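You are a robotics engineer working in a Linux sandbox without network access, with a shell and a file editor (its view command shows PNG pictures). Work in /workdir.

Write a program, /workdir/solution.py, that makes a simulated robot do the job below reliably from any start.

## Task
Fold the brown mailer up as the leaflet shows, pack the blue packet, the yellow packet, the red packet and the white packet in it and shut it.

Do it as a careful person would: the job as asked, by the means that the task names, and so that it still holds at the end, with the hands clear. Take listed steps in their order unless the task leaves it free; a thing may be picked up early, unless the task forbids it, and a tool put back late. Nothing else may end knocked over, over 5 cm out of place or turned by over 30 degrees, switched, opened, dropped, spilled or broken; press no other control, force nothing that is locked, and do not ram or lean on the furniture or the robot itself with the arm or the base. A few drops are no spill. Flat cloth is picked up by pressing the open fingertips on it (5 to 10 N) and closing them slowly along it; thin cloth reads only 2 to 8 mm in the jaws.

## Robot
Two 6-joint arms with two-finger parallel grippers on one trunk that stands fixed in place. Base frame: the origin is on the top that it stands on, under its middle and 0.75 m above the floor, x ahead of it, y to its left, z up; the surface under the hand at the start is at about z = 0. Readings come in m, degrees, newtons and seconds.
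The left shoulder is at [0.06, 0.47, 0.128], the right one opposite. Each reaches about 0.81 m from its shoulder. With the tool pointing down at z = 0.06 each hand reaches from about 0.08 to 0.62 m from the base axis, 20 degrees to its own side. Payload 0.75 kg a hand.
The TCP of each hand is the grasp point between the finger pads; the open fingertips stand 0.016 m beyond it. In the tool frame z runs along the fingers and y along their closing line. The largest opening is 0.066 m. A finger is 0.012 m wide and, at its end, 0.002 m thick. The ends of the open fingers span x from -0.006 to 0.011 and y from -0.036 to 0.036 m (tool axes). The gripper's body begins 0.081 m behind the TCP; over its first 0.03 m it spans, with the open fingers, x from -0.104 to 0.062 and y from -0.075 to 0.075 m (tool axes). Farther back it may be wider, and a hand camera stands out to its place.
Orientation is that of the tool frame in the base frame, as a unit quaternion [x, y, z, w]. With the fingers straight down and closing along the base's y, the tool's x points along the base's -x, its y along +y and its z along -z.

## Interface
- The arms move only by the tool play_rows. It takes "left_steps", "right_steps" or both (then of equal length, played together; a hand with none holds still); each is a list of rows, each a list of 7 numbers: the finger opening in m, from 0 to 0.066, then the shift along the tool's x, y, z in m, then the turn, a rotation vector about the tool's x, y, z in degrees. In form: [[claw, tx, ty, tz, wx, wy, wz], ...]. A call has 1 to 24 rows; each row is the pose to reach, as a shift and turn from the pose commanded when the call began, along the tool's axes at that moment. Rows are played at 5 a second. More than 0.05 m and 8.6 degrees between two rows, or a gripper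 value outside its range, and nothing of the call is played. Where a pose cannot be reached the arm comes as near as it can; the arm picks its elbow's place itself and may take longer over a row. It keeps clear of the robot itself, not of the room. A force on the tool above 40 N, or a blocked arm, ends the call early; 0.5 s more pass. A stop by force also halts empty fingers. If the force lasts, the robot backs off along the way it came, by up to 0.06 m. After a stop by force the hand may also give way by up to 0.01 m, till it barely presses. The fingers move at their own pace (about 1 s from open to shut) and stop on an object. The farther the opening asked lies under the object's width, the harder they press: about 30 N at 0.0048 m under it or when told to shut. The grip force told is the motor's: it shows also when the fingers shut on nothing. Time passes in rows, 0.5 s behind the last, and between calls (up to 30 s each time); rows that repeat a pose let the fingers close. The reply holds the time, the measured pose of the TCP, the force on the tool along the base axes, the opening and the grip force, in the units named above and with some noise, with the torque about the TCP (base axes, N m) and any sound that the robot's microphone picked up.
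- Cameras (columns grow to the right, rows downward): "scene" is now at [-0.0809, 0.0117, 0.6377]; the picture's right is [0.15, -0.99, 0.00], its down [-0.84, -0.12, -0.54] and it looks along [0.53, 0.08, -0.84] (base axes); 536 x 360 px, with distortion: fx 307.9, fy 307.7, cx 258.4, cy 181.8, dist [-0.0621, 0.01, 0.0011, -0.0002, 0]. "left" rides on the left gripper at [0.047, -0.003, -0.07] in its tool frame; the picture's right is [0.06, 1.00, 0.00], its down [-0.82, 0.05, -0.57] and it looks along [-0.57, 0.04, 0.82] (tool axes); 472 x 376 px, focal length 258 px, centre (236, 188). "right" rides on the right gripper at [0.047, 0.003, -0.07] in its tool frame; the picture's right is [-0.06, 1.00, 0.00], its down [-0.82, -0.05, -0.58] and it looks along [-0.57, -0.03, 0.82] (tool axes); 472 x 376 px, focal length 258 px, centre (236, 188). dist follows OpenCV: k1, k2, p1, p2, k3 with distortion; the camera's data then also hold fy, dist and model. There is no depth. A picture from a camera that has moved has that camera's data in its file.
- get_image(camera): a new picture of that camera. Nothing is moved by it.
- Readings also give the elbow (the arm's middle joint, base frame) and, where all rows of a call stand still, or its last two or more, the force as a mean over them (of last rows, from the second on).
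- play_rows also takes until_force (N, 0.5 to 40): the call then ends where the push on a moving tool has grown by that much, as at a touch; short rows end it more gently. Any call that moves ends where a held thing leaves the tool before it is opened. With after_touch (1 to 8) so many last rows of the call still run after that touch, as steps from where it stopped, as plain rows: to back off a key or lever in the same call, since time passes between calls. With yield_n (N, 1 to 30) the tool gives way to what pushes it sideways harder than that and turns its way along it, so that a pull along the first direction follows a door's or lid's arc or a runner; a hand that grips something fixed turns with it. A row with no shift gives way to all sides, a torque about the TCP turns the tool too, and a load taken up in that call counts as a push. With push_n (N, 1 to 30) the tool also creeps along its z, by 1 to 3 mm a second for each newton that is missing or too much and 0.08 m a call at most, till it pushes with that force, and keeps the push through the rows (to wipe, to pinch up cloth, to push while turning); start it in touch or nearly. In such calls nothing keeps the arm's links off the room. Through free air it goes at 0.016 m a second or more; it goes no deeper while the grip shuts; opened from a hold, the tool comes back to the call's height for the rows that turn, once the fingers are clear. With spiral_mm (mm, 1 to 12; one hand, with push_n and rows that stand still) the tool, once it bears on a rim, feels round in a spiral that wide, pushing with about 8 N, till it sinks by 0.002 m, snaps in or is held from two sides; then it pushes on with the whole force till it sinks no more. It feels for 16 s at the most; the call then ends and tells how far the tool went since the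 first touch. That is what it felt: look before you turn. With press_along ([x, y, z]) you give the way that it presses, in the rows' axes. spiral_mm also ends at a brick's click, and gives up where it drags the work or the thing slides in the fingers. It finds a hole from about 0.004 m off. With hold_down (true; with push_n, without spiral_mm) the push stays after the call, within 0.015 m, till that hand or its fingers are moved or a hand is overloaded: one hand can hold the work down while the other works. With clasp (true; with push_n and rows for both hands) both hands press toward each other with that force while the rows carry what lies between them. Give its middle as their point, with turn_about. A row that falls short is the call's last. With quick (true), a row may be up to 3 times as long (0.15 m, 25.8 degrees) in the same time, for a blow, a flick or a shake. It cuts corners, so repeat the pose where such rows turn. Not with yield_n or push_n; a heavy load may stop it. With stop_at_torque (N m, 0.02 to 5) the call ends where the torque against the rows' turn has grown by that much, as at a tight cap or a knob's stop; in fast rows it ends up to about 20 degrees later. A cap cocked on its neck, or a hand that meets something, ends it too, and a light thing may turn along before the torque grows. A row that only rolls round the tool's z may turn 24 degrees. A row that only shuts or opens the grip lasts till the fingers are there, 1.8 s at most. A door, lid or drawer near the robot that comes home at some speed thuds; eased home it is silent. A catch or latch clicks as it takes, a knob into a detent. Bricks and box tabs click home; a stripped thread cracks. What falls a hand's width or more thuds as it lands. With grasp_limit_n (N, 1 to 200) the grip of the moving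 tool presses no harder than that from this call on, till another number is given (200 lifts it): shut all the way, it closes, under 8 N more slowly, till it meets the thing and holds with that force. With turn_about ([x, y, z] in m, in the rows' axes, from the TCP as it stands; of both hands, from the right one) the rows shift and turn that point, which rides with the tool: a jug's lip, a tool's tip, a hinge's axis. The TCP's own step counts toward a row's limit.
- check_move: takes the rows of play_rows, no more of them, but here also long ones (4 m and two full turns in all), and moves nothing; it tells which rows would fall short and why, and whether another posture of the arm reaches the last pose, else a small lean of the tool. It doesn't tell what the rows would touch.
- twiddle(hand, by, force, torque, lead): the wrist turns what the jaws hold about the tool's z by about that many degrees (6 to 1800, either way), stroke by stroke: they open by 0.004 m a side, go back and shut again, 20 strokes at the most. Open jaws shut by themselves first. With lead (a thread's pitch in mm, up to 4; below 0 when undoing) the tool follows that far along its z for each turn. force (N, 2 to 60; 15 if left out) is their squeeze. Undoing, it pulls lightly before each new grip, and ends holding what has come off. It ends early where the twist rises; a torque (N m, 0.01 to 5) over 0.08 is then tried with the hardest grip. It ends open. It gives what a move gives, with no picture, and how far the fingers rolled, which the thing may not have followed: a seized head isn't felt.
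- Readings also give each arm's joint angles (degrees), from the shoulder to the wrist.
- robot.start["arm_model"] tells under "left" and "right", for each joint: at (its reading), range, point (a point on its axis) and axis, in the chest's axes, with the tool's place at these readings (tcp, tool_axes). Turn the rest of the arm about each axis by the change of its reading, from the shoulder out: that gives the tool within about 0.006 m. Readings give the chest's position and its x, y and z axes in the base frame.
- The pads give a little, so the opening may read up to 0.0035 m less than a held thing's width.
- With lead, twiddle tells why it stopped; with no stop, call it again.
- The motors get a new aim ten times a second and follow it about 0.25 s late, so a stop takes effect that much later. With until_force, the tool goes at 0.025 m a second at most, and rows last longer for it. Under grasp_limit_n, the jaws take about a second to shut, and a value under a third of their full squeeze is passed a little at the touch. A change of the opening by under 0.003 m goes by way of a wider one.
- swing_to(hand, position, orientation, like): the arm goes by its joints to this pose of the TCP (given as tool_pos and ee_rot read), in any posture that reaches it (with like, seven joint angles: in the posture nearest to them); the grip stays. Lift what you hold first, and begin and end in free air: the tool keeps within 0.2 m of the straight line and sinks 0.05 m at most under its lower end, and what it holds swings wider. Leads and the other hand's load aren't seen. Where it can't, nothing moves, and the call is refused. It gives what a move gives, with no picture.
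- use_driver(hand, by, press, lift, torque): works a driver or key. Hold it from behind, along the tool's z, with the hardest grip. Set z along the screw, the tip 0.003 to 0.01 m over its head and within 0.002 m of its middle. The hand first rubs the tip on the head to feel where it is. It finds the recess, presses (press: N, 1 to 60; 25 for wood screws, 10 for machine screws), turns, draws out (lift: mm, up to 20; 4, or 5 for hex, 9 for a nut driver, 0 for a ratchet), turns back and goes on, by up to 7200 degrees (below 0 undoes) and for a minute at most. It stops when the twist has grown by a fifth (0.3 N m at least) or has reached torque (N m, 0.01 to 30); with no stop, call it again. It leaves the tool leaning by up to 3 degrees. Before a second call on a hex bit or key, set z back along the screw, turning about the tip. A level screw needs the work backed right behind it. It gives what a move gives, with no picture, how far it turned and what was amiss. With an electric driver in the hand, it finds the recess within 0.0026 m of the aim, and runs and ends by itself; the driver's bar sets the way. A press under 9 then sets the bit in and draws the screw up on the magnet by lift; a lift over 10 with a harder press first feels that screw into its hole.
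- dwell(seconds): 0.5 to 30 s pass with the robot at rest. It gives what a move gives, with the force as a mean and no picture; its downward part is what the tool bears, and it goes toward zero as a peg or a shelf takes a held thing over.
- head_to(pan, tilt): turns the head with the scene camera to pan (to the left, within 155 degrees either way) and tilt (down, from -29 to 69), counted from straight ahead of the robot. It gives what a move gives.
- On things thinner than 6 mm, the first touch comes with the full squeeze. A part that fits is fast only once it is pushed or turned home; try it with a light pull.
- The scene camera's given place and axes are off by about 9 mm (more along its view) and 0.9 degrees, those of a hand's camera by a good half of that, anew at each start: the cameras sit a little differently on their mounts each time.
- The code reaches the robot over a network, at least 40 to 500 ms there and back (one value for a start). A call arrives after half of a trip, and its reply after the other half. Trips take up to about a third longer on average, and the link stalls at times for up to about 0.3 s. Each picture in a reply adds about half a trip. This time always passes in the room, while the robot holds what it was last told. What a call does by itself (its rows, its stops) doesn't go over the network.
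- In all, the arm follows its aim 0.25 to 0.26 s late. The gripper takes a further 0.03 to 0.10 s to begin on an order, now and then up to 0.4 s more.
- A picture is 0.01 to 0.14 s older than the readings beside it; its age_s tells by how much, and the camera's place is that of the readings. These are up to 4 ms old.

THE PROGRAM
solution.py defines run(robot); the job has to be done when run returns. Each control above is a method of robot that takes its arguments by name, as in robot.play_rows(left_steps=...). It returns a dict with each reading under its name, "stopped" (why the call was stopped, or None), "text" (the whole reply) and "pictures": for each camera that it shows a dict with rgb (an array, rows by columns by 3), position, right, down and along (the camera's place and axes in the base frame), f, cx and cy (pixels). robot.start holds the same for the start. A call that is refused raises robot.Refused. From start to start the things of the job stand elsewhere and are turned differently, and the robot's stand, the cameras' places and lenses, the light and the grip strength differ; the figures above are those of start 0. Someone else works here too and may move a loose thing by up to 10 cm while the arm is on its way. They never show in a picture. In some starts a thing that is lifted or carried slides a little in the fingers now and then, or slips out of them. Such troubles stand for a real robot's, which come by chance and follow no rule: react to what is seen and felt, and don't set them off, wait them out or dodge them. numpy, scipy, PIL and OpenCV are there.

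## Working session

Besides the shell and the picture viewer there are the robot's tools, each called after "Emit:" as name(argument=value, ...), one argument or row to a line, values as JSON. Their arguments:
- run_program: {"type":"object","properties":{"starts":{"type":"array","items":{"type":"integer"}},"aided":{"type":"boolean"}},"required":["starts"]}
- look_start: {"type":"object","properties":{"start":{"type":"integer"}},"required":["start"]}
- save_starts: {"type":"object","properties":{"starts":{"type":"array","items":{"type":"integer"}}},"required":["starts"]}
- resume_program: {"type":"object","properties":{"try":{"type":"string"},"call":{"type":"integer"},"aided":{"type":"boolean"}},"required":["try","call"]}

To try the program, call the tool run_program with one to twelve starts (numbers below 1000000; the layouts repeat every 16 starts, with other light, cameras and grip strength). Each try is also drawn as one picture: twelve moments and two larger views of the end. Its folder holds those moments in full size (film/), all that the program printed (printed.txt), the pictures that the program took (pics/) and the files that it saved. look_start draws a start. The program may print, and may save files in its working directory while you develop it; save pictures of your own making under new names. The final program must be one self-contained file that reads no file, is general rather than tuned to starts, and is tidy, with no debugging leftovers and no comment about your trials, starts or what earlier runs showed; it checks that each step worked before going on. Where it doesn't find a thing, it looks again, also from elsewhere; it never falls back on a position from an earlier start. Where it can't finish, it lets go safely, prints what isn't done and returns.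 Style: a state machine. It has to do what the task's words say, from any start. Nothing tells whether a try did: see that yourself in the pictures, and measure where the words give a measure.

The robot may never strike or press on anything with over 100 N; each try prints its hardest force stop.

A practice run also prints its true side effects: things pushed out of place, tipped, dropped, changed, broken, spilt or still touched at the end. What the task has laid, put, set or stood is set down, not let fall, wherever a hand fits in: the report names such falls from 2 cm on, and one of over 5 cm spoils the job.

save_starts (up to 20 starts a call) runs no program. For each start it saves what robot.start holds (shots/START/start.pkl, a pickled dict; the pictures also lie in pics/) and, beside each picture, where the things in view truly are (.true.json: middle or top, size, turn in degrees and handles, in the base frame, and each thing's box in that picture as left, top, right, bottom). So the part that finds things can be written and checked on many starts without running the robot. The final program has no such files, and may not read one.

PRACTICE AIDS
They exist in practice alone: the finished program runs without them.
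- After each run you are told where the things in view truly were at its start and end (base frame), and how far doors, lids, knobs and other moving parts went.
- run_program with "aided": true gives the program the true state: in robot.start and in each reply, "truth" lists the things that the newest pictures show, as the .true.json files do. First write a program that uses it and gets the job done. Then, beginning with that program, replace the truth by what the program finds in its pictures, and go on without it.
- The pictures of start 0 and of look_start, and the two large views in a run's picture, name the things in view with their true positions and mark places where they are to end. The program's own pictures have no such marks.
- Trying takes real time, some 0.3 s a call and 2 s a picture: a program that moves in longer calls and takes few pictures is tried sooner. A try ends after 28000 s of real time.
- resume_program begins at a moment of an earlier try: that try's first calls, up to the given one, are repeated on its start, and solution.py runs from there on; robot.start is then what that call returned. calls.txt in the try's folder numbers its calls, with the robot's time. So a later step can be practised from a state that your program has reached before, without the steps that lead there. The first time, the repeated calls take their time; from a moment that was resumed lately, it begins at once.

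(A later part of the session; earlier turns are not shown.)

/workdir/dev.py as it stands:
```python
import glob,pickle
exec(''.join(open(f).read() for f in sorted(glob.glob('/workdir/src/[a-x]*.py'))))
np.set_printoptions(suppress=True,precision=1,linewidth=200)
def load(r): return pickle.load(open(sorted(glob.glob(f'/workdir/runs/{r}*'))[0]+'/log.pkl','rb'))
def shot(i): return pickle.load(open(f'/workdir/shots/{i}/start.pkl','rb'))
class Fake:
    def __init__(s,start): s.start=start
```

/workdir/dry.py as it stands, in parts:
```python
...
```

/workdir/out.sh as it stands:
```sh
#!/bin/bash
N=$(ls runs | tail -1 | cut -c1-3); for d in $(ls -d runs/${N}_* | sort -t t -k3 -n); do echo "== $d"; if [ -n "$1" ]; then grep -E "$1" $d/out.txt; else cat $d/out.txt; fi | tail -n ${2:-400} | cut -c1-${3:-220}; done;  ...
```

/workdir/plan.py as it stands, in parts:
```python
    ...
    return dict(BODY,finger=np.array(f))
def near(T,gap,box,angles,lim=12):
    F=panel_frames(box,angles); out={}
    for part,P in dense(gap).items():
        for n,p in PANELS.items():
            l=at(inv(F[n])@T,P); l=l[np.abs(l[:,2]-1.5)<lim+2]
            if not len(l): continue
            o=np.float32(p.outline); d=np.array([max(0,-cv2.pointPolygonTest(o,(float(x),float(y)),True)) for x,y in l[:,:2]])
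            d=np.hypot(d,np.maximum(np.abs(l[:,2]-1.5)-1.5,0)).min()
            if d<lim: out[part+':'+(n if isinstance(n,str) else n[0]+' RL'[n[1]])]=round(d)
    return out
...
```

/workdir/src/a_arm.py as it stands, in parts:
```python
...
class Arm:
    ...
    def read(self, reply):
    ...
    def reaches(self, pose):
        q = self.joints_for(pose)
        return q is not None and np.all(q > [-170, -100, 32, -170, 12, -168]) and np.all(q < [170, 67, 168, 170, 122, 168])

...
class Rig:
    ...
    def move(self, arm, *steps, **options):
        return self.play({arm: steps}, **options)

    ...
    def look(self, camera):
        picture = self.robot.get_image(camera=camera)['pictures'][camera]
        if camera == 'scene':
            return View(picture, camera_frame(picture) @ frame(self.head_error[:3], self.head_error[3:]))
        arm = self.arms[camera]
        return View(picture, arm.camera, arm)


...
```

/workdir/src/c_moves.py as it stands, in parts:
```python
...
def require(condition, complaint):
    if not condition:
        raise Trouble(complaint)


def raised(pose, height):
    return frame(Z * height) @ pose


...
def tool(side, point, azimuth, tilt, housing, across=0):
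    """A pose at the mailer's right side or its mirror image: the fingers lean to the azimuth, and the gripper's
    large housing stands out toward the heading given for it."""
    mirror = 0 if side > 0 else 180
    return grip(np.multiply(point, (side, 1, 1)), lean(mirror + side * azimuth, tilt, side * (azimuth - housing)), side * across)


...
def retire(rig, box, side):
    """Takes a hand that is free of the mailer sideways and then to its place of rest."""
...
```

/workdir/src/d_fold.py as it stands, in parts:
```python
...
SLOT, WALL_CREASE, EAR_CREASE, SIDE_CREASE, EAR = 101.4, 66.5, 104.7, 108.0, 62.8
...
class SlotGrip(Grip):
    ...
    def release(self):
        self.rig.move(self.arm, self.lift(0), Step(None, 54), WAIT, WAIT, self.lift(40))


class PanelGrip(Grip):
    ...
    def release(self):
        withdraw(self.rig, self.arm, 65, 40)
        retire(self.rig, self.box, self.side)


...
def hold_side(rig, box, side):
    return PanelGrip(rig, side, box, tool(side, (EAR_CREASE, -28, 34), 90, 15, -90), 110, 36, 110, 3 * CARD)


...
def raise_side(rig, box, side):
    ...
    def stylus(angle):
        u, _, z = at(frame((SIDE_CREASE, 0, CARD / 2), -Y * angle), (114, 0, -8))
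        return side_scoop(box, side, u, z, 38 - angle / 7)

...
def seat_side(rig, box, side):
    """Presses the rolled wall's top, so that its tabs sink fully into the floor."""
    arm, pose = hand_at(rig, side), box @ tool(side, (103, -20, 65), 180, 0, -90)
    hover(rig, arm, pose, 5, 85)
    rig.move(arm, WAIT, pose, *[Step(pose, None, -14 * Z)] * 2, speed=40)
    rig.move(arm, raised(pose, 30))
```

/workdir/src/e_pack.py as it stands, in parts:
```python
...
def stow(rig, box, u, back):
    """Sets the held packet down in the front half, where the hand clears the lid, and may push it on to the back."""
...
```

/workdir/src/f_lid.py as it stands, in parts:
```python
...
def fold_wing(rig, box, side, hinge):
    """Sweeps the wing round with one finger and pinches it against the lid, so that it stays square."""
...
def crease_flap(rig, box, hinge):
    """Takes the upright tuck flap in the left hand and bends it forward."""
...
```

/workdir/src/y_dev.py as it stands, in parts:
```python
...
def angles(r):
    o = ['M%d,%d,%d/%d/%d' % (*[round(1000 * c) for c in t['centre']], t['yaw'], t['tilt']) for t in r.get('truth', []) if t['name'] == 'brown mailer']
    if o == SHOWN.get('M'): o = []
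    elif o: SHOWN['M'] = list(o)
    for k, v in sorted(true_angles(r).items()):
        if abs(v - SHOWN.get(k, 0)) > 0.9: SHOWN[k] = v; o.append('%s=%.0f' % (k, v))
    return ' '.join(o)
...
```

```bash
                    return self.mailer.box
        raise Trouble('the flat mailer is not to be seen')

    def locate_packets(self, colours):
        packets = {}
        for pan in (25, 55, -20):
            packets = {**find_packets(self.scene(pan)), **packets}
            if set(colours) <= set(packets):
                break
        self.robot.head_to(pan=25, tilt=60)
        for hand, x, y in (('left', 520, 330), ('left', 330, 520), ('left', 230, 250), ('right', 280, -90), ('right', 120, -90)):
            if not set(colours) <= set(packets):
                arm = self.rig.arms[hand]
                travel(self.rig, arm, raised(lookout(arm, flat(x, y, 0)), 110), OPEN)
                packets = {**find_packets(self.rig.look(hand)), **find_packets(self.rig.look('scene')), **packets}
                travel(self.rig, arm, REST[hand])
        for colour in colours:
            require(colour in packets, f'the {colour} packet is not to be seen')
        return {colour: packets[colour] for colour in colours}

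    def park(self, colour, place, taken):
        """Moves a packet to free mat outside the taken area: the left hand aside, the right one within the left's reach."""
        rig, room = self.rig, self.room
        arms = [arm for arm in rig.arms.values() if choose_hold(arm, room, place, ALL_HOLDS) is not None]
        require(arms, f'neither hand can grip the {colour} packet')
        arm, view = arms[0], rig.look('scene')
        own = np.linalg.norm(GROUND - place[:3, 3], axis=2) < 55
        spots = GROUND[~grown((plan_of(view, view.mat) < .5) & ~own, 52) & ~taken]
        spots = spots[np.argsort(np.linalg.norm(spots - PARKING[arm.hand], axis=1))]
        hold = pick(rig, arm, room, colour, place, ALL_HOLDS)
        for spot, turn in itertools.product(spots[::15], (0, 180)):
            goal = flat(*spot[:2], heading(spot - SHOULDER['left']) + turn)
            next_holds = LEVEL_HOLDS if arm is rig.left else ALL_HOLDS[:20]
            if suits(arm, room, goal @ hold) and choose_hold(rig.left, room, frame(15 * X) @ goal, next_holds) is not None:
                travel(rig, arm, raised(goal @ hold, CARRY))
                put(rig, arm, goal @ hold)
                travel(rig, arm, REST[arm.hand], level=90)
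                return
        raise Trouble(f'there is no free place for the {colour} packet')

    def clear(self, area, taken):
        """Parks all packets that lie in the area, those nearest to the left hand's parking first."""
        for _ in range(3 * len(COLOURS)):
            packets = [entry for entry in self.locate_packets(COLOURS).items() if area[cell_of(entry[1][:3, 3])]]
            if not packets:
                return
            self.park(*max(packets, key=lambda entry: entry[1][1, 3]), taken)
        raise Trouble('the packets are still in the way')

    def carry_mailer(self, goal):
        """Carries the mailer by its tuck flap and keeps hold of it."""
        mailer = self.mailer
        flap = hold_flap(self.rig, mailer.box, mailer.hinge)
        flap.settle(mailer.look())
        for _ in range(3):
            if near(mailer.box, goal, 9, 3.5):
                break
            flap.carry(goal)
            mailer.box = goal
            flap.settle(mailer.look())
        require(near(mailer.box, goal, 18, 7), 'the mailer did not follow the hand')
        return flap

    def lock_side(self, side):
        rig, mailer = self.rig, self.mailer
        seat_side(rig, mailer.box, side)
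        retire(rig, mailer.box, side)
        require('click' in rig.heard, 'the tabs did not click into the floor')
        mailer.lock(side)

    # The states, in their order.

    def find_things(self):
        rig = self.rig
        for arm in rig.arms.values():
            rig.swing(arm, arm.pose)
        for arm in rig.arms.values():
            travel(rig, arm, REST[arm.hand], OPEN)
        self.survey = Survey(rig)
        self.locate_blank()
        survey_arms(rig, self.survey)
        self.room = Room(self.scene(10))
        self.site = flat(np.clip(at(self.room.leaflet, LEAFLET * (-.3, -.5, 0))[0] - 182, 212, 235), 82, -90)
        return self.spread_blank

    def spread_blank(self):
        for _ in range(4):
            place = self.locate_blank()
            if near(place, SPREAD_PLACE, 20, 6):
                return self.clear_work_area
            sweep = [blend(place, SPREAD_PLACE, t) for t in np.linspace(0, 1, 30)]
            self.clear(footprint(sweep, 50), footprint(sweep, 62) | grown(WORK_AREA, 12) & (GROUND[..., 1] > 20))
            place = self.mailer.look()
            facing = near(place, SPREAD_PLACE, np.inf, 120)
            slots = SlotGrip(self.rig, place, 1 if facing else -1)
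            slots.slide(blend(place, SPREAD_PLACE, 1 if facing else 0.5))
            slots.release()
            travel(self.rig, self.rig.left, REST['left'], level=90)
        raise Trouble('the blank does not follow the hand')

    def clear_work_area(self):
        place = self.locate_blank()
        survey_arms(self.rig, self.survey)
        self.clear(WORK_AREA, footprint([place], 62) | grown(WORK_AREA, 12) & (GROUND[..., 1] > 20))
        return self.raise_back_wall

    def raise_back_wall(self):
        rig, mailer = self.rig, self.mailer
        slots = SlotGrip(rig, mailer.look(), 1)
        slots.slide(SPREAD_PLACE)
        box = mailer.look()
        slots.settle(box)
        get_under_ear(rig, slots, 1, 18)
        slots.bear(9)
        grasp_ear(rig, box, 1)
        roll_wall(rig, box, 1, 0, 62)
        roll_wall(rig, box, 1, 62, 45, load=0)
        slots.release()
        press(rig, rig.left, box @ tool(-1, (-35, -50, CARD), 110, 25, -70))
        roll_wall(rig, box, 1, 45, 125, down=8)
        rig.move(rig.left, WAIT, box @ tool(-1, (-10, -125, 60), 110, 15, -70), box @ tool(-1, (130, -220, 150), 110, 0, -90))
        roll_wall(rig, box, 1, 125, 146, down=8)
        let_ear_go(rig, box, 1)
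        travel(rig, rig.left, grip((150, 280, 200), lean(-90, 0)))
        travel(rig, rig.left, REST['left'])
        mailer.look({'back': 73})
        require(mailer.angles['back'] > 60, 'the back wall does not stay up')
        return self.raise_front_wall

    def raise_front_wall(self):
        rig, mailer = self.rig, self.mailer
        mailer.look()
        flap = self.carry_mailer(FRONT_PLACE)
        get_under_ear(rig, flap, -1, 32)
        flap.bear(4)
        grasp_ear(rig, flap.box, -1)
        flap.release()
        hold_floor(rig, mailer.look(), -1, 20, 22)
        box = mailer.look()
        rig.move(rig.right, Step(None, 14), WAIT)
        grasp_ear(rig, box, -1, reach=12)
        roll_wall(rig, box, -1, 0, 60)
        roll_wall(rig, box, -1, 60, 146)
        let_ear_go(rig, box, -1)
        leave_floor(rig, box, -1)
        mailer.look({'front': 75})
        require(mailer.angles['front'] > 58, 'the front wall does not stay up')
        return self.fold_ears

    def fold_ears(self):
        rig, mailer = self.rig, self.mailer
        if not near(mailer.look(), self.site, 18, 7):
            self.carry_mailer(self.site).release()
        for side in (1, -1):
            ears = {(wall + ' ear', side): (wall, end) for wall, end in (('front', -1), ('back', 1))
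                    if mailer.angles[wall + ' ear', side] < 68}
            if ears:
                hold_floor(rig, mailer.look(), -side)
                box = mailer.look()
                for wall, end in ears.values():
                    fold_ear(rig, box, side, end, np.clip(mailer.angles[wall], 62, 74))
                retire(rig, box, side)
                leave_floor(rig, box, -side)
                mailer.look(dict.fromkeys(ears, 88))
                require(all(mailer.angles[ear] >= 68 for ear in ears), 'an ear does not stay folded')
        return self.roll_right_wall

    def roll_right_wall(self):
        rig, mailer = self.rig, self.mailer
        flap = hold_flap(rig, mailer.look(), mailer.hinge)
        flap.settle(mailer.look())
        get_under_side(rig, flap, 1)
        flap.bear(3)
        flap.release()
        hold_floor(rig, mailer.look({('outer', 1): 8}), -1)
        raise_side(rig, mailer.look(), 1)
        leave_floor(rig, mailer.box, -1)
        box = mailer.look({('outer', 1): 45})
        require(mailer.angles['outer', 1] > 30, 'the right wall was not lifted')
        press_ears(rig, box)
        for wall in (95, 98, 101):
            mailer.look({'back': 85, 'front': 85})
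            if mailer.angles['back'] < 85.5:
                rig.move(rig.left, *[ear_rods(box, 0, wall, (wall - 92) / 3, 8)] * 2)
            else:
                break
        rig.heard = ''
        roll_side(rig, mailer.box, 1)
        rig.move(rig.left, raised(rig.left.goal, 40))
        retire(rig, box, -1)
        self.lock_side(1)
        return self.roll_left_wall

    def roll_left_wall(self):
        rig, mailer = self.rig, self.mailer
        wall = hold_side(rig, mailer.look(), 1)
        wall.settle(mailer.look())
        get_under_side(rig, wall, -1)
        wall.bear(6)
        raise_side(rig, mailer.look({('outer', -1): 8}), -1)
        mailer.look({('outer', -1): 45})
        require(mailer.angles['outer', -1] > 30, 'the left wall was not lifted')
        rig.heard = ''
        roll_side(rig, mailer.box, -1)
        self.lock_side(-1)
        wall.release()
        return self.pack

    def pack(self):
        rig, mailer = self.rig, self.mailer
        while len(self.packed) < len(COLOURS):
            box = mailer.look()
            packets = self.locate_packets([colour for colour in COLOURS if colour not in self.packed])
            colour, place = min(packets.items(), key=lambda entry: entry[1][0, 3])
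            hold = min(LEVEL_HOLDS, key=lambda hold: (place @ hold)[:3, 0] @ (place[:3, 3] - SHOULDER['left']))
            if choose_hold(rig.left, self.room, place, [hold]) is None:
                self.park(colour, place, grown(WORK_AREA, 12))
                continue
            pick(rig, rig.left, self.room, colour, place, LEVEL_HOLDS)
            stow(rig, box, *SEATS[len(self.packed)])
            self.packed.append(colour)
        return self.fold_wings

    def fold_wings(self):
        rig, mailer = self.rig, self.mailer
        for side in (-1, 1):
            mailer.look()
            if mailer.angles['wing', side] < 70:
                wall = hold_side(rig, mailer.box, -side)
                fold_wing(rig, mailer.look(), side, mailer.hinge)
                retire(rig, mailer.box, side)
                wall.release()
                mailer.look({('wing', side): 90})
                require(mailer.angles['wing', side] >= 70, 'a wing of the lid does not stay folded')
        return self.fold_tuck_flap

    def fold_tuck_flap(self):
        rig, mailer = self.rig, self.mailer
        wall = hold_side(rig, mailer.look(), 1)
        crease_flap(rig, mailer.look(), mailer.hinge)
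        retire(rig, mailer.box, -1)
        wall.release()
        mailer.look({'flap': 57})
        require(mailer.angles['flap'] > 35, 'the tuck flap does not stay folded')
        return self.shut_lid

    def shut_lid(self):
        rig, mailer = self.rig, self.mailer
        back_up(rig, mailer.look(), mailer.angles['back'])
        box, wall = mailer.look(), mailer.angles['back'] + 1
        tuck_flap(rig, box, wall, mailer.angles['lid'], mailer.angles['flap'])
        press_lid(rig, box, wall)
        rig.move(rig.right, frame(box[:3, :3] @ (100, 8, 50)) @ rig.right.goal)
        for side in (1, -1):
            retire(rig, box, side)
        mailer.look({'lid': 90, 'flap': 90})
        require(mailer.angles['back'] + mailer.angles['lid'] > 172, 'the lid does not stay shut')
        return None


def run(robot):
    Job(robot).run()
E
sed -i 's/from collections import namedtuple/from collections import Counter, namedtuple\nfrom contextlib import suppress/' src/a_arm.py
python3 - <<'E'
s=open('/workdir/src/y_dev.py').read()
a=s.index('def known(rig)')
s=s[:a]+'''import inspect, time
STATES = 'find_things spread_blank clear_work_area raise_back_wall raise_front_wall fold_ears roll_right_wall roll_left_wall pack fold_wings fold_tuck_flap shut_lid'.split()
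class Halt(Exception): pass
def short(n): return {'front': 'fw', 'back': 'bw', 'lid': 'l', 'flap': 'tf'}[n] if isinstance(n, str) else ' rl'[n[1]] + {'front ear': 'fe', 'back ear': 'be', 'outer': 'ow', 'top': 'wt', 'inner': 'iw', 'wing': 'lw'}[n[0]]
def xyz(T): return np.r_[T[:2, 3], heading(T[:3, 0])]
def true_thing(robot, name):
    for n, kw, r in robot.log[::-1]:
        for t in r.get('truth', []):
            if t['name'] == name: return flat(1000 * t['centre'][0], 1000 * t['centre'][1], t['yaw'])
class P(pickle.Pickler):
    def persistent_id(s, o): return 'r' if isinstance(o, Logged) else o.__name__ if isinstance(o, type) and globals().get(o.__name__) is o and o.__name__ not in ('Counter',) else None
class U(pickle.Unpickler):
    def persistent_load(s, i): return s.robot if i == 'r' else globals()[i]
def instrument(L, until):
    play, look = Rig.play, Mailer.look
    def play2(rig, paths, *a, **k):
        try: play(rig, paths, *a, **k)
        finally:
            f = sys._getframe(1); names = []
            while f and len(names) < 4: names.append(f.f_code.co_name); f = f.f_back
            names = [n for n in names if n != 'move']; show(rig, ' .' + '<'.join(names[:2] if names[0] in ('travel', 'withdraw', '__init__', 'carry', 'hover') else names[:1]), *paths)
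    def look2(m, *a, **k):
        try: return look(m, *a, **k)
        finally:
            T, A = true_thing(L, 'brown mailer'), true_angles(L.last)
            print(len(L.log) - 1, 'LOOK', sys._getframe(1).f_code.co_name, 'q%d' % getattr(m, 'quality', 0), '%d,%d,%d' % tuple(xyz(m.box)), '' if T is None else 'err %.1f,%.1f,%.1f' % tuple(wrap(xyz(m.box) - xyz(T))),
                  *['%s=%.0f' % (short(n), v) + ('(%.0f)' % A[short(n)] if short(n) in A else '') for n, v in m.angles.items() if (abs(v - A.get(short(n), v)) > (2 if n in ('back', 'lid') else 7) if A else abs(v) > 5 and n not in m.fixed)])
    Rig.play, Mailer.look = play2, look2
    for name in STATES:
        def wrapped(job, name=name, f=getattr(Job, name), count=Counter()):
            call = len(L.log) - 1 + L.extra; count[name] += 1; tag = name + (str(count[name]) if count[name] > 1 else '')
            P(open(tag + '.st', 'wb')).dump((job, call)); SHOWN.clear(); print(len(L.log) - 1, 'STATE', tag, 'call', call, angles(L.last))
            if name == until: raise Halt
            return f(job)
        wrapped.__name__ = name; setattr(Job, name, wrapped)
def run(robot):
    L = Logged(robot); sys.stdout = open('out.txt', 'w', buffering=1); instrument(L, UNTIL)
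    try:
        if RESUME:
            u = U(open('/workdir/runs/' + RESUME + '.st', 'rb')); u.robot = L; job, call = u.load(); L.extra += call
            job.find_things = getattr(job, RESUME.split('/')[1].rstrip('0123456789'))
        else: job = Job(L)
        main(job) if 'main' in globals() else job.run()
    except Halt: pass
    except Exception as e: print('EXC', repr(e), [(f.name, f.lineno) for f in traceback.extract_tb(e.__traceback__)][1:])
    finally:
        SHOWN.clear(); B = true_thing(L, 'brown mailer')
        print('END', angles(L.last), *['%s %d,%d,%d' % (c[0], *xyz(inv(B) @ true_thing(L, c + ' packet'))) for c in COLOURS if B is not None and true_thing(L, c + ' packet') is not None]); L.save()
RESUME = UNTIL = None
'''
open('/workdir/src/y_dev.py','w').write(s)
E
cat > mk.sh <<'E'
#!/bin/bash
export LC_ALL=C
# mk.sh "python lines" : solution.py = sources + dev logger + settings (RESUME='run/state'; UNTIL='state'; TRIES=n; def main(job))
cat src/[a-y]*.py > solution.py; echo "$1" >> solution.py; python3 -m py_compile solution.py
E
cat > dry.py <<'E'
# dry.py state [site_x] : run the job from that state against a fake rig; report joint ranges and clearances
import sys,inspect
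exec(open('/workdir/opt.py').read())
SX=float(sys.argv[2]) if len(sys.argv)>2 else 235; FOOT=SX+175
def pts(T,gap): return at(T,np.vstack(list(shape(gap).values())))
def fake_play(self, paths, speed=130, twist=6.0, **o):
    steps={a:a.subdivide(p,speed/5,twist) for a,p in paths.items()}; msg={}; sc=Scene(job.mailer.box,job.mailer.angles); names=[f.function for f in inspect.stack(0)[1:-1] if f.function!='move']
    free=names[0] in('travel','retire')
    for k in range(max(map(len,steps.values()))):
        for a,p in steps.items():
            st=p[min(k,len(p)-1)]; q0=a.goal_q.copy(); g0=a.goal; a.aim(st); a.q=a.goal_q.copy(); a.width=42 if st.gap in(38,30) else max(st.gap,3); a.force=np.array([0,0,30.]); P=pts(st.pose,st.gap); h=a.hand[0]+' '
            if not a.reaches(st.pose): msg[h+'limit']=a.q.round().tolist()
            f=worst(a.hand,[g0,st.pose])
            if f>27: msg[h+'F']=max(f,msg.get(h+'F',0))
            for n,v in margin(a.hand,st.pose,st.gap,sc).items():
                if v<5 and (n[:4]=='body' or n[:6]=='finger' and free): msg[h+n]=min(round(v),msg.get(h+n,99))
            if np.abs(a.q-q0).max()>25: msg[h+'jump']=a.q.round().tolist()
            for n,v,lim in (('pole',np.hypot(*P[:,:2].T).min(),48),('leaflet',(FOOT+.364*P[:,2]-P[:,0]+1e3*(P[:,1]>180)+1e3*(P[:,2]>280)).min(),5),('low',min(at(st.pose,b)[:,2].min() for b in BODY.values()),12)):
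                if v<lim: msg[h+n]=min(round(v),msg.get(h+n,99))
        d=cKDTree(pts(self.left.goal,self.left.gap)).query(pts(self.right.goal,self.right.gap))[0].min()
        if d<18: msg['hands']=min(round(d),msg.get('hands',99))
    self.heard='click'
    if msg: print('<'.join(names[:3]),msg)
Rig.play=fake_play
def fake_swing(self,a,p): a.aim(Step(p,a.gap,np.zeros(3))); a.q=a.goal_q.copy()
Rig.swing=fake_swing
def fake_look(m,expected=(),**k): m.angles.update(expected); return m.box
Mailer.look=fake_look
class FR:
    start=shot(0); Refused=KeyError
    def __getattr__(s,n): return lambda **k:None
job=Job(FR()); job.mailer=Mailer(job.rig,SPREAD_PLACE); job.site=flat(SX,82,-90)
for a in job.rig.arms.values(): job.rig.swing(a,REST[a.hand])
def fake_pack():
    for s in SEATS: job.rig.swing(job.rig.left,grip((380,470,44),lean(0,0))); stow(job.rig,job.mailer.box,*s)
    return job.fold_wings
job.pack=fake_pack
st=getattr(job,sys.argv[1])
while st: print('==',st.__name__); st=st()
E
python3 dry.py raise_back_wall 215 | cut -c1-230
```

```text
== raise_back_wall
feel_down<__init__<raise_back_wall {'l limit': [-77.0, 5.0, 135.0, 17.0, 11.0, -23.0]}
__init__<raise_back_wall {'l limit': [-77.0, 6.0, 133.0, 16.0, 12.0, -21.0]}
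get_under_ear<raise_back_wall {'r F': 30}
bear<raise_back_wall {'l limit': [-77.0, 6.0, 133.0, 16.0, 12.0, -22.0]}
grasp_ear<raise_back_wall {'r F': 32}
roll_wall<raise_back_wall {'r F': 35, 'hands': 16}
roll_wall<raise_back_wall {'hands': 16, 'r F': 29}
release<raise_back_wall {'l limit': [-77.0, 6.0, 133.0, 16.0, 12.0, -22.0]}
roll_wall<raise_back_wall {'r F': 30}
== raise_front_wallTraceback (most recent call last):
  File "/workdir/dry.py", line 39, in <module>
    while st: print('==',st.__name__); st=st()
                                          ~~^^
  File "<string>", line 1571, in raise_front_wall
  File "<string>", line 1494, in carry_mailer
  File "<string>", line 26, in near
  File "<string>", line 352, in panel_frames
AttributeError: 'float' object has no attribute 'get'
```

```bash
cd /workdir && sed -i 's/^def near(/def near0(/' plan.py && python3 dry.py raise_back_wall 215 | cut -c1-230 | tail -n +11
```

```text
== raise_front_wall
feel_down<press<hold_floor {'l body:lid': 4}
withdraw<leave_floor<raise_front_wall {'l body:lid': 4}
== fold_ears
travel<fold_ear<fold_ears {'r jump': [74.0, -15.0, 148.0, 83.0, 13.0, -93.0]}
fold_ear<fold_ears {'r low': 11}
fold_ear<fold_ears {'r F': 28}
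travel<fold_ear<fold_ears {'l limit': [-27.0, -56.0, 169.0, -53.0, 57.0, 90.0]}
fold_ear<fold_ears {'l limit': [-60.0, -18.0, 169.0, -120.0, 26.0, 144.0]}
fold_ear<fold_ears {'l low': 11}
== roll_right_wall
retire<lock_side<roll_right_wall {'r finger:innerR': 3}
== roll_left_wall
travel<__init__<hold_side {'r pole': 28}
__init__<hold_side<roll_left_wall {'r pole': 34}
get_under_side<roll_left_wall {'r pole': 48}
bear<roll_left_wall {'r pole': 46}
raise_side<roll_left_wall {'l body:flap': 0}
retire<lock_side<roll_left_wall {'l finger:innerL': 3}
withdraw<release<roll_left_wall {'r pole': 29}
retire<release<roll_left_wall {'r pole': 41}
== fake_packTraceback (most recent call last):
  File "/workdir/dry.py", line 39, in <module>
    while st: print('==',st.__name__); st=st()
                                          ~~^^
  File "/workdir/dry.py", line 35, in fake_pack
    for s in SEATS: job.rig.swing(job.rig.left,grip((380,470,44),lean(0,0))); stow(job.rig,job.mailer.box,*s)
                                                                              ~~~~^^^^^^^^^^^^^^^^^^^^^^^^^^^
  File "<string>", line 1267, in stow
  File "<string>", line 1246, in carry
  File "<string>", line 873, in require
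Trouble: a packet slipped out of the fingers
```

```bash
cd /workdir && python3 - <<'E'
s=open('src/d_fold.py').read()
s=s.replace("tool(side, (EAR_CREASE, -28, 34), 90, 15, -90)","tool(side, (EAR_CREASE, -18 + 10 * side, 34), 90, 15, -90)")
s=s.replace("    rig.move(arm, raised(pose, 30))\n","    rig.move(arm, raised(pose, 40))\n")
open('src/d_fold.py','w').write(s)
s=open('src/m_job.py').read()
a=s.index("    def fold_wings"); b=s.index("    def shut_lid")
s=s[:a]+'''    def fold_left_wing(self):
        self.fold_wing(-1)
        return self.fold_tuck_flap

    def fold_tuck_flap(self):
        rig, mailer = self.rig, self.mailer
        wall = hold_side(rig, mailer.look(), 1)
        crease_flap(rig, mailer.look(), mailer.hinge)
        retire(rig, mailer.box, -1)
        wall.release()
        mailer.look({'flap': 57})
        require(mailer.angles['flap'] > 35, 'the tuck flap does not stay folded')
        return self.fold_right_wing

    def fold_right_wing(self):
        self.fold_wing(1)
        return self.shut_lid

'''+s[b:]
s=s.replace("return self.fold_wings","return self.fold_left_wing")
s=s.replace("    # The states, in their order.",'''    def fold_wing(self, side):
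        rig, mailer = self.rig, self.mailer
        wall = hold_side(rig, mailer.look(), -side)
        fold_wing(rig, mailer.look(), side, mailer.hinge)
        retire(rig, mailer.box, side)
        wall.release()
        mailer.look({('wing', side): 90})
        require(mailer.angles['wing', side] >= 70, 'a wing of the lid does not stay folded')

    # The states, in their order.''')
open('src/m_job.py','w').write(s)
s=open('dry.py').read()
s=s.replace("FOOT=SX+175","FOOT=393").replace("job.fold_wings","job.fold_left_wing").replace("; stow(","; job.rig.left.gap=30; stow(")
open('dry.py','w').write(s)
E
sed -i 's/fold_wings fold_tuck_flap/fold_left_wing fold_tuck_flap fold_right_wing/' src/y_dev.py
python3 dry.py raise_back_wall 230 | cut -c1-230 | tail -n +14; python3 -c "
exec(open('dev.py').read()); m=shot(0)['arm_model']['left']; print([j['range'] for j in m['joints']] if 'joints' in m else m)" | cut -c1-400
```

```text
== fold_ears
carry<carry_mailer<fold_ears {'l body:flap': 4}
travel<fold_ear<fold_ears {'r jump': [70.0, -14.0, 147.0, 82.0, 16.0, -95.0]}
fold_ear<fold_ears {'r leaflet': -1, 'r low': 11}
fold_ear<fold_ears {'r F': 28}
fold_ear<fold_ears {'l limit': [-48.0, -25.0, 169.0, -92.0, 30.0, 123.0]}
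fold_ear<fold_ears {'l low': 11}
== roll_right_wall
== roll_left_wall
raise_side<roll_left_wall {'l body:flap': 0}
== fake_pack
== fold_left_wing
fold_wing<fold_wing<fold_left_wing {'l body:wingL': -2}
fold_wing<fold_wing<fold_left_wing {'l body:wingL': -2}
== fold_tuck_flap
crease_flap<fold_tuck_flap {'l body:wingL': -2}
crease_flap<fold_tuck_flap {'l body:wingL': 0}
== fold_right_wing
fold_wing<fold_wing<fold_right_wing {'r body:wingR': -2}
fold_wing<fold_wing<fold_right_wing {'r body:wingR': -2}
== shut_lid
back_up<shut_lid {'r leaflet': -9}
back_up<shut_lid {'r F': 28, 'r leaflet': -1}
shut_lid {'r leaflet': 1}
{'at': [23.43, -19.21, 0.0, 101.06, 0.09, 98.95, 23.32], 'range': [[-175.0, 175.0], [-104.0, 70.0], [0.0, 0.0], [2.0, 178.0], [-175.0, 175.0], [-105.0, 126.0], [-175.0, 175.0]], 'point': [[0.06, 0.47, -0.048], [0.06, 0.47, 0.0], [0.06, 0.47, 0.0], [0.021, 0.4869, 0.3029], [0.2027, 0.4082, 0.3313], [0.2935, 0.3688, 0.3455], [0.2921, 0.3692, 0.2407]], 'axis': [[0.0, 0.0, -1.0], [0.3977, 0.9175, 0.0]
```

```bash
cd /workdir && sed -i 's|38 - angle / 7|38 - angle / 11|' src/d_fold.py && sed -i 's/- 182, 212, 235)/- 182, 224, 235)/' src/m_job.py && sed -i 's/\[170, 67, 168, 170/[170, 67, 174, 170/' src/a_arm.py
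./mk.sh "TRIES=1"
```

```text
(no output)
```

Emit:
run_program(
  starts=[0,4,8,12],
  aided=true,
)

```text
start 0: the program ran to its end; ended at 93 s after 62 calls; force stops 0; side effects: none; picture: runs/070_start0/film.png
truly, at the start (base frame, m): brown mailer middle [0.141, 0.218, 0.002], turned -96.0 degrees; blue packet middle [0.536, 0.188, 0.008], turned -158.0 degrees; brown mailer inside top [0.145, 0.217, 0.003], turned -96.0 degrees; yellow packet middle [0.277, -0.032, 0.008], turned -87.0 degrees; red packet middle [0.482, 0.345, 0.008], turned 49.0 degrees; white packet middle [0.112, -0.126, 0.008], turned -33.0 degrees; leaflet middle [0.494, -0.56, 0.133], turned -90.0 degrees; large grey hook middle [0.301, -0.376, 0.005], turned -10.0 degrees; brown mailer left back ear middle [0.251, 0.342, 0.002], turned to 0.0 degrees (shut 90.0, open 0.0); brown mailer left lid wing middle [0.348, 0.319, 0.002], turned to 0.0 degrees (shut 90.0, open 0.0); brown mailer left wall top middle [0.158, 0.392, 0.002], turned to 0.0 degrees (shut 90.0, open 0.0); brown mailer left outer wall middle [0.155, 0.357, 0.002], turned to 0.0 degrees (shut 90.0, open 0.0); brown mailer left inner wall middle [0.162, 0.426, 0.002], turned to 0.0 degrees (shut 90.0, open 0.0); white neck cover middle [0.275, -0.26, 0.007], turned -78.0 degrees; brown mailer back wall middle [0.239, 0.208, 0.002], turned to -0.0 degrees (shut 90.0, open 0.0); brown mailer lid middle [0.335, 0.199, 0.002], turned to -0.0 degrees (shut 90.0, open 0.0)
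truly, at the end (base frame, m): brown mailer middle [0.141, 0.218, 0.002], turned -96.0 degrees; blue packet middle [0.536, 0.188, 0.008], turned -158.0 degrees; brown mailer inside top [0.145, 0.217, 0.003], turned -96.0 degrees; yellow packet middle [0.277, -0.032, 0.008], turned -87.0 degrees; red packet middle [0.435, 0.479, 0.008], turned 1.0 degrees; white packet middle [0.112, -0.126, 0.008], turned -33.0 degrees; white neck cover middle [0.275, -0.26, 0.007], turned -78.0 degrees; wide steel spring middle [0.2, -0.235, 0.01], turned -70.0 degrees; brown mailer left back ear middle [0.251, 0.342, 0.002], turned to 0.0 degrees (shut 90.0, open 0.0); black grip pad middle [0.195, -0.305, 0.004], turned -105.0 degrees; brown mailer left inner wall middle [0.162, 0.426, 0.002], turned to 0.0 degrees (shut 90.0, open 0.0); brown mailer left lid wing middle [0.348, 0.319, 0.002], turned to 0.0 degrees (shut 90.0, open 0.0); large grey hook middle [0.301, -0.376, 0.005], turned -10.0 degrees; brown mailer left wall top middle [0.158, 0.392, 0.002], turned to 0.0 degrees (shut 90.0, open 0.0); brown mailer left outer wall middle [0.155, 0.357, 0.002], turned to 0.0 degrees (shut 90.0, open 0.0); white hanger lever middle [0.094, -0.216, 0.004], turned -85.0 degrees
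truly, parts that move: brown mailer left back ear turns from 90 (shut) to 0 (open) degrees: 0 at the start, 0 to 0 on the way, 0 at the end; brown mailer left lid wing turns from 90 (shut) to 0 (open) degrees: 0 at the start, 0 to 0 on the way, 0 at the end; brown mailer left wall top turns from 90 (shut) to 0 (open) degrees: 0 at the start, 0 to 0 on the way, 0 at the end; brown mailer left outer wall turns from 90 (shut) to 0 (open) degrees: 0 at the start, 0 to 0 on the way, 0 at the end; brown mailer left inner wall turns from 90 (shut) to 0 (open) degrees: 0 at the start, 0 to 0 on the way, 0 at the end; brown mailer back wall turns from 90 (shut) to 0 (open) degrees: -0 at the start, -0 to -0 on the way, -0 at the end; brown mailer lid turns from 90 (shut) to 0 (open) degrees: -0 at the start, -0 to -0 on the way, -0 at the end; brown mailer tuck flap turns from 90 (shut) to 0 (open) degrees: -0 at the start, -0 to -0 on the way, -0 at the end

start 4: the program ran to its end; ended at 67 s after 41 calls; force stops 0; side effects: none; picture: runs/070_start4/film.png
truly, at the start (base frame, m): brown mailer middle [0.233, 0.37, 0.002], turned -91.0 degrees; blue packet middle [0.597, 0.291, 0.008], turned -121.0 degrees; brown mailer inside top [0.237, 0.37, 0.003], turned -91.0 degrees; yellow packet middle [0.302, 0.02, 0.008], turned -47.0 degrees; red packet middle [0.363, 0.104, 0.008], turned 11.0 degrees; white packet middle [0.157, 0.046, 0.008], turned -5.0 degrees; leaflet middle [0.494, -0.51, 0.133], turned -90.0 degrees; large grey hook middle [0.301, -0.326, 0.005], turned -10.0 degrees; brown mailer back wall middle [0.331, 0.368, 0.002], turned to -0.0 degrees (shut 90.0, open 0.0); brown mailer lid middle [0.428, 0.366, 0.002],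 turned to 0.0 degrees (shut 90.0, open 0.0); brown mailer left lid wing middle [0.432, 0.486, 0.002], turned to 0.0 degrees (shut 90.0, open 0.0); brown mailer left back ear middle [0.333, 0.503, 0.002], turned to 0.0 degrees (shut 90.0, open 0.0); white hanger frame middle [0.157, -0.51, 0.01], turned -90.0 degrees; brown mailer tuck flap middle [0.52, 0.363, 0.002], turned to -0.0 degrees (shut 90.0, open 0.0); brown mailer left outer wall middle [0.237, 0.51, 0.002], turned to 0.0 degrees (shut 90.0, open 0.0); white neck cover middle [0.275, -0.21, 0.007], turned -78.0 degrees
truly, at the end (base frame, m): brown mailer middle [0.233, 0.37, 0.002], turned -91.0 degrees; blue packet middle [0.597, 0.291, 0.008], turned -121.0 degrees; brown mailer inside top [0.237, 0.37, 0.003], turned -91.0 degrees; yellow packet middle [0.302, 0.02, 0.008], turned -47.0 degrees; red packet middle [0.363, 0.104, 0.008], turned 11.0 degrees; white packet middle [0.157, 0.046, 0.008], turned -5.0 degrees; white neck cover middle [0.275, -0.21, 0.007], turned -78.0 degrees; wide steel spring middle [0.2, -0.185, 0.01], turned -70.0 degrees; large grey hook middle [0.301, -0.326, 0.005], turned -10.0 degrees; black grip pad middle [0.195, -0.255, 0.004], turned -105.0 degrees; brown mailer back wall middle [0.331, 0.368, 0.002], turned to -0.0 degrees (shut 90.0, open 0.0); brown mailer left back ear middle [0.333, 0.503, 0.002], turned to 0.0 degrees (shut 90.0, open 0.0); brown mailer left outer wall middle [0.237, 0.51, 0.002], turned to 0.0 degrees (shut 90.0, open 0.0); brown mailer left wall top middle [0.238, 0.545, 0.002], turned to 0.0 degrees (shut 90.0, open 0.0); brown mailer lid middle [0.428, 0.366, 0.002], turned to 0.0 degrees (shut 90.0, open 0.0); brown mailer left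 lid wing middle [0.432, 0.486, 0.002], turned to 0.0 degrees (shut 90.0, open 0.0)
truly, parts that move: brown mailer back wall turns from 90 (shut) to 0 (open) degrees: -0 at the start, -0 to -0 on the way, -0 at the end; brown mailer lid turns from 90 (shut) to 0 (open) degrees: 0 at the start, 0 to 0 on the way, 0 at the end; brown mailer left lid wing turns from 90 (shut) to 0 (open) degrees: 0 at the start, 0 to 0 on the way, 0 at the end; brown mailer left back ear turns from 90 (shut) to 0 (open) degrees: 0 at the start, 0 to 0 on the way, 0 at the end; brown mailer tuck flap turns from 90 (shut) to 0 (open) degrees: -0 at the start, -0 to -0 on the way, -0 at the end; brown mailer left outer wall turns from 90 (shut) to 0 (open) degrees: 0 at the start, 0 to 0 on the way, 0 at the end; brown mailer left wall top turns from 90 (shut) to 0 (open) degrees: 0 at the start, 0 to 0 on the way, 0 at the end; brown mailer left inner wall turns from 90 (shut) to 0 (open) degrees: 0 at the start, 0 to 0 on the way, 0 at the end

start 8: the program ran to its end; ended at 163 s after 89 calls; force stops 0; side effects: none; picture: runs/070_start8/film.png
truly, at the start (base frame, m): brown mailer middle [0.185, 0.199, 0.002], turned 97.0 degrees; blue packet middle [0.505, 0.399, 0.008], turned -85.0 degrees; brown mailer inside top [0.181, 0.198, 0.003], turned 97.0 degrees; yellow packet middle [0.167, -0.12, 0.008], turned 136.0 degrees; red packet middle [0.362, 0.032, 0.008], turned 59.0 degrees; white packet middle [0.31, -0.111, 0.008], turned 47.0 degrees; leaflet middle [0.494, -0.56, 0.133], turned -90.0 degrees; large grey hook middle [0.301, -0.376, 0.005], turned -10.0 degrees; white neck cover middle [0.275, -0.26, 0.007], turned -78.0 degrees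; brown mailer front wall middle [0.282, 0.211, 0.002], turned to 0.0 degrees (shut 90.0, open 0.0); brown mailer right front ear middle [0.264, 0.345, 0.002], turned to -0.0 degrees (shut 90.0, open 0.0); black grip pad middle [0.195, -0.305, 0.004], turned -105.0 degrees; white hanger frame middle [0.157, -0.56, 0.01], turned -90.0 degrees; small grey hook middle [0.28, -0.708, 0.006], turned 10.0 degrees; brown mailer right outer wall middle [0.168, 0.338, 0.002], turned to 0.0 degrees (shut 90.0, open 0.0); brown mailer right wall top middle [0.163, 0.372, 0.002], turned to 0.0 degrees (shut 90.0, open 0.0)
truly, at the end (base frame, m): brown mailer middle [0.157, 0.197, 0.002], turned 13.0 degrees; blue packet middle [0.505, 0.399, 0.008], turned -85.0 degrees; brown mailer inside top [0.157, 0.201, 0.003], turned 13.0 degrees; yellow packet middle [0.167, -0.12, 0.008], turned 136.0 degrees; red packet middle [0.443, 0.467, 0.008], turned 180.0 degrees; white packet middle [0.31, -0.111, 0.008], turned 47.0 degrees; white neck cover middle [0.275, -0.26, 0.007], turned -78.0 degrees; wide steel spring middle [0.2, -0.235, 0.01], turned -70.0 degrees; brown mailer right lid wing middle [0.231, 0.415, 0.002], turned to 0.7 degrees (shut 90.0, open 0.0); black grip pad middle [0.195, -0.305, 0.004], turned -105.0 degrees; brown mailer right back ear middle [0.267, 0.321, 0.002], turned to 0.7 degrees (shut 90.0, open 0.0); large grey hook middle [0.301, -0.376, 0.005], turned -10.0 degrees; white hanger lever middle [0.094, -0.216, 0.004], turned -85.0 degrees; brown mailer lid middle [0.114, 0.386, 0.002], turned to -0.0 degrees (shut 90.0, open 0.0); blue hanger jaw middle [0.074, -0.293, 0.012], turned -96.0 degrees; brown mailer right wall top middle [0.328,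 0.236, 0.002], turned to 0.1 degrees (shut 90.0, open 0.0)
truly, parts that move: brown mailer front wall turns from 90 (shut) to 0 (open) degrees: 0 at the start, 0 to 0.1 on the way, 0.1 at the end; brown mailer right front ear turns from 90 (shut) to 0 (open) degrees: -0 at the start, -0 to 0.1 on the way, 0.1 at the end; brown mailer right outer wall turns from 90 (shut) to 0 (open) degrees: 0 at the start, 0 to 0.4 on the way, 0 at the end; brown mailer right wall top turns from 90 (shut) to 0 (open) degrees: 0 at the start, 0 to 0.1 on the way, 0.1 at the end; brown mailer right inner wall turns from 90 (shut) to 0 (open) degrees: 0 at the start, 0 to 0.1 on the way, 0.1 at the end; brown mailer right back ear turns from 90 (shut) to 0 (open) degrees: 0 at the start, 0 to 0.7 on the way, 0.7 at the end; brown mailer left front ear turns from 90 (shut) to 0 (open) degrees: -0 at the start, -0 to 0.1 on the way, 0.1 at the end; brown mailer left outer wall turns from 90 (shut) to 0 (open) degrees: 0 at the start, 0 to 0.3 on the way, 0 at the end

start 12: the program ran to its end; ended at 147 s after 89 calls; force stops 1, the hardest at 40 N; side effects: none; picture: runs/070_start12/film.png
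truly, at the start (base frame, m): brown mailer middle [0.095, 0.289, 0.002], turned -89.0 degrees; blue packet middle [0.264, -0.009, 0.008], turned 107.0 degrees; brown mailer inside top [0.099, 0.289, 0.003], turned -89.0 degrees; yellow packet middle [0.076, -0.089, 0.008], turned 78.0 degrees; red packet middle [0.592, 0.239, 0.008], turned 103.0 degrees; white packet middle [0.323, 0.087, 0.008], turned 14.0 degrees; brown mailer left lid wing middle [0.288, 0.415, 0.002], turned to 0.0 degrees (shut 90.0, open 0.0); brown mailer tuck flap middle [0.382, 0.297, 0.002], turned to -0.0 degrees (shut 90.0, open 0.0); brown mailer right lid wing middle [0.294, 0.174, 0.002], turned to 0.0 degrees (shut 90.0, open 0.0); brown mailer right back ear middle [0.195, 0.157, 0.002], turned to 0.0 degrees (shut 90.0, open 0.0); brown mailer lid middle [0.29, 0.294, 0.002], turned to -0.0 degrees (shut 90.0, open 0.0); leaflet middle [0.533, -0.094, 0.133], turned -87.0 degrees; brown mailer right inner wall middle [0.1, 0.08, 0.002], turned to 0.0 degrees (shut 90.0, open 0.0); teal dryer arm middle [0.475, 0.548, 0.008], turned -173.0 degrees; brown mailer right wall top middle [0.1, 0.115, 0.002], turned to 0.0 degrees (shut 90.0, open 0.0); brown mailer left back ear middle [0.188, 0.427, 0.002], turned to 0.0 degrees (shut 90.0, open 0.0)
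truly, at the end (base frame, m): brown mailer middle [0.096, 0.275, 0.002], turned -87.0 degrees; blue packet middle [0.499, 0.413, 0.008], turned 172.0 degrees; brown mailer inside top [0.1, 0.275, 0.003], turned -87.0 degrees; yellow packet middle [0.076, -0.089, 0.008], turned 78.0 degrees; red packet middle [0.592, 0.239, 0.008], turned 103.0 degrees; white packet middle [0.442, 0.478, 0.008], turned 0.0 degrees; brown mailer left outer wall middle [0.089, 0.415, 0.002], turned to 0.0 degrees (shut 90.0, open 0.0); brown mailer left back ear middle [0.186, 0.414, 0.002], turned to 0.0 degrees (shut 90.0, open 0.0); brown mailer left front ear middle [-0.007, 0.405, 0.002], turned to 0.0 degrees (shut 90.0, open 0.0); brown mailer back wall middle [0.194, 0.279, 0.002], turned to 0.0 degrees (shut 90.0, open 0.0); brown mailer front wall middle [-0.002, 0.27, 0.002], turned to 0.3 degrees (shut 90.0, open 0.0); white neck cover middle [0.275, -0.26, 0.007], turned -78.0 degrees; brown mailer left lid wing middle [0.286, 0.404, 0.002], turned to 0.0 degrees (shut 90.0, open 0.0); wide steel spring middle [0.2, -0.235, 0.01], turned -70.0 degrees; brown mailer lid middle [0.29, 0.284, 0.002], turned to 0.0 degrees (shut 90.0, open 0.0); black grip pad middle [0.195, -0.305, 0.004], turned -105.0 degrees
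truly, parts that move: brown mailer left lid wing turns from 90 (shut) to 0 (open) degrees: 0 at the start, 0 to 0 on the way, 0 at the end; brown mailer tuck flap turns from 90 (shut) to 0 (open) degrees: -0 at the start, -0 to -0 on the way, -0 at the end; brown mailer right lid wing turns from 90 (shut) to 0 (open) degrees: 0 at the start, 0 to 0.1 on the way, 0.1 at the end; brown mailer right back ear turns from 90 (shut) to 0 (open) degrees: 0 at the start, 0 to 0.2 on the way, 0.2 at the end; brown mailer lid turns from 90 (shut) to 0 (open) degrees: -0 at the start, -0 to -0 on the way, 0 at the end; brown mailer right inner wall turns from 90 (shut) to 0 (open) degrees: 0 at the start, 0 to 0 on the way, 0 at the end; brown mailer right wall top turns from 90 (shut) to 0 (open) degrees: 0 at the start, 0 to 0 on the way, 0 at the end; brown mailer left back ear turns from 90 (shut) to 0 (open) degrees: 0 at the start, 0 to 0 on the way, 0 at the end
```

```bash
cd /workdir && ./out.sh '^[0-9]+ STATE|^[A-Za-z]' 14
```

```text
== runs/070_start0
0 STATE find_things call 0 M141,218,2/-96/0
35 STATE spread_blank call 35 M141,218,2/-96/0
spread blank: the yellow packet is no longer where it was seen
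Not done: "spread blank" and the steps after it. Packed: nothing.
END M141,218,2/-96/0 b -11,395,-61 y 234,161,9 r -290,265,97 w 345,7,63
== runs/070_start4
0 STATE find_things call 0 M233,370,2/-91/0
35 STATE spread_blank call 35 M233,370,2/-91/0
spread blank: neither hand can grip the blue packet
Not done: "spread blank" and the steps after it. Packed: nothing.
END M233,370,2/-91/0 b 72,365,-29 y 348,75,43 r 263,134,102 w 325,-70,86
== runs/070_start8
0 STATE find_things call 0 M185,199,2/97/0
35 STATE spread_blank call 35 M185,199,2/97/0
STOP 46 stopped in row 9 (left hand): the held thing left the tool; the commanded pose is now the measured one
STOP 47 stopped (left hand): the held thing left the tool; the commanded pose is now the measured one
spread blank: the fingertips missed the slots
Not done: "spread blank" and the steps after it. Packed: nothing.
END M157,197,2/13/0 b 384,118,-98 y -61,-311,123 r 339,198,167 w 79,-334,34
== runs/070_start12
0 STATE find_things call 0 M95,289,2/-89/0
35 STATE spread_blank call 35 M95,289,2/-89/0
STOP 80 stopped in row 3 (left hand): the force on the tool passed its limit at 40 N (the readings are from after the stop); the commanded pose is now the measured one
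spread blank: stopped in row 3 (left hand): the force on the tool passed its limit at 40 N (the readings are from after the stop); the commanded pose is now the measured one
TEXT 84 ["left hand out of reach, approached as far as the arm can: row 4 (row 4: the arm would meet the robot's body; short by 0.021 m and 1.0 degrees)"]
TEXT 87 ["left hand out of reach, approached as far as the arm can: row 4 (row 4: the arm would meet the robot's body; short by 0.009 m and 0.0 degrees)"]
Not done: "spread blank" and the steps after it. Packed: nothing.
END M96,275,2/-87/0 b -116,409,-101 y 362,-39,165 r 61,493,-170 w -184,356,87
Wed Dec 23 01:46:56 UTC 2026
```

```bash
cd /workdir && tail -n 32 runs/070_start8/out.txt | cut -c1-170 | head -29; tail -n 22 runs/070_start12/out.txt | cut -c1-150 | head -13; python3 -c "
exec(open('dev.py').read())
L=load('070_start8')
for k in range(44,50): r=L[k][2]; print(k,L[k][0],r.get('time_s'),r['left_tool_pos'],r['left_grip_width'],r['left_grip_force'])
L=load('070_start12')
for k in range(76,82): r=L[k][2]; print(k,L[k][0],r['left_joint angles'],r['left_force'])
L=load('070_start0'); P=[list(r['pictures'].values())[0]['rgb'] for n,k,r in L if n=='get_image']
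cv2.imwrite('v/m.png',np.hstack([P[-1][:360],P[-2]])[...,::-1])
"
```

```text
51  .travel<park l e1,2,1 F-10,1,0 w41.2 
52  .carry<put l e2,1,1 F2,-1,5 w41.2 
53  .put l e2,2,-1 F2,0,5 w59.6 
54  .put l e2,1,-1 F0,1,-8 w59.6 
55  .travel<park l e2,0,1 F1,1,-8 w59.6 
56  .travel<park l e2,2,1 F2,1,-7 w59.6 
60 LOOK spread_blank q199 184,202,97 err -0.9,3.6,0.1
61  .travel<hover l e0,2,-0 F-5,7,1 w64.7 
62  .hover<__init__ l e-0,2,1 F1,-1,5 w64.7 
63  .feel_down l e-1,1,-0 F1,-1,5 w64.7 
64  .feel_down l e-1,0,1 F1,-0,6 w64.7 
65  .__init__<spread_blank l e0,4,-2 F-4,16,10 w64.7 M189,190,2/96/0
66  .__init__<spread_blank l e-0,3,-2 F-1,7,10 w42.0 M188,188,2/96/0
68  .slide l e2,2,1 F3,-9,-6 w41.2 M153,196,3/13/1
69  .release l e2,1,0 F0,-0,-8 w53.8 M152,197,2/13/0
70  .travel<spread_blank l e1,2,-1 F-1,-1,-7 w53.8 
71  .travel<spread_blank l e2,2,3 F-7,1,-6 w53.8 
78 LOOK spread_blank q194 151,199,12 err -0.6,2.8,-0.2
79  .travel<hover l e1,-1,2 F-3,7,-1 w66.1 
80  .hover<__init__ l e0,-0,1 F0,-2,5 w66.1 
81  .feel_down l e0,-0,1 F-0,-3,5 w66.1 
82  .feel_down l e0,-0,1 F-0,-2,6 w66.1 
83  .feel_down l e0,-0,3 F-3,-1,13 w66.1 
84  .__init__<spread_blank l e6,7,0 F-4,7,2 w66.1 M158,198,2/13/0
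85  .__init__<spread_blank l e1,3,0 F-1,5,3 w38.6 M157,197,2/13/0
spread blank: the fingertips missed the slots
86  .withdraw<let_go l e2,2,2 F1,-1,-8 w58.5 
87  .retire l e1,2,1 F2,-6,2 w58.5 
88  .travel<retire l e1,3,1 F2,-1,-8 w58.5 
65  .put l e-0,1,-2 F0,-0,5 w60.2 
66  .put l e1,1,-0 F1,0,-6 w60.2 
67  .travel<park l e1,1,0 F2,-2,-7 w60.2 
68  .travel<park l e-0,1,-1 F8,-0,3 w60.2 
72 LOOK spread_blank q213 86,284,-88 err -8.2,-4.4,1.0
73  .travel<hover l e-0,1,-1 F1,2,3 w64.2 
74  .hover<__init__ l e-2,1,1 F1,-0,5 w64.2 
75  .feel_down l e1,1,-1 F2,-1,5 w64.2 
76  .feel_down l e1,1,-1 F4,2,8 w64.0 
77  .feel_down l e-0,-0,-1 F4,-1,5 w64.0 M95,290,2/-89/0
78  .feel_down l e-0,0,1 F5,4,11 w64.0 
79  .__init__<spread_blank l e2,2,1 F2,24,18 w63.8 M95,274,2/-87/0
STOP 80 stopped in row 3 (left hand): the force on the tool passed its limit at 40 N (the readings are from after the stop); the commanded pose is nowTraceback (most recent call last):
  File "<string>", line 4, in <module>
    for k in range(44,50): r=L[k][2]; print(k,L[k][0],r.get('time_s'),r['left_tool_pos'],r['left_grip_width'],r['left_grip_force'])
                                                                      ~^^^^^^^^^^^^^^^^^
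KeyError: 'left_tool_pos'
```

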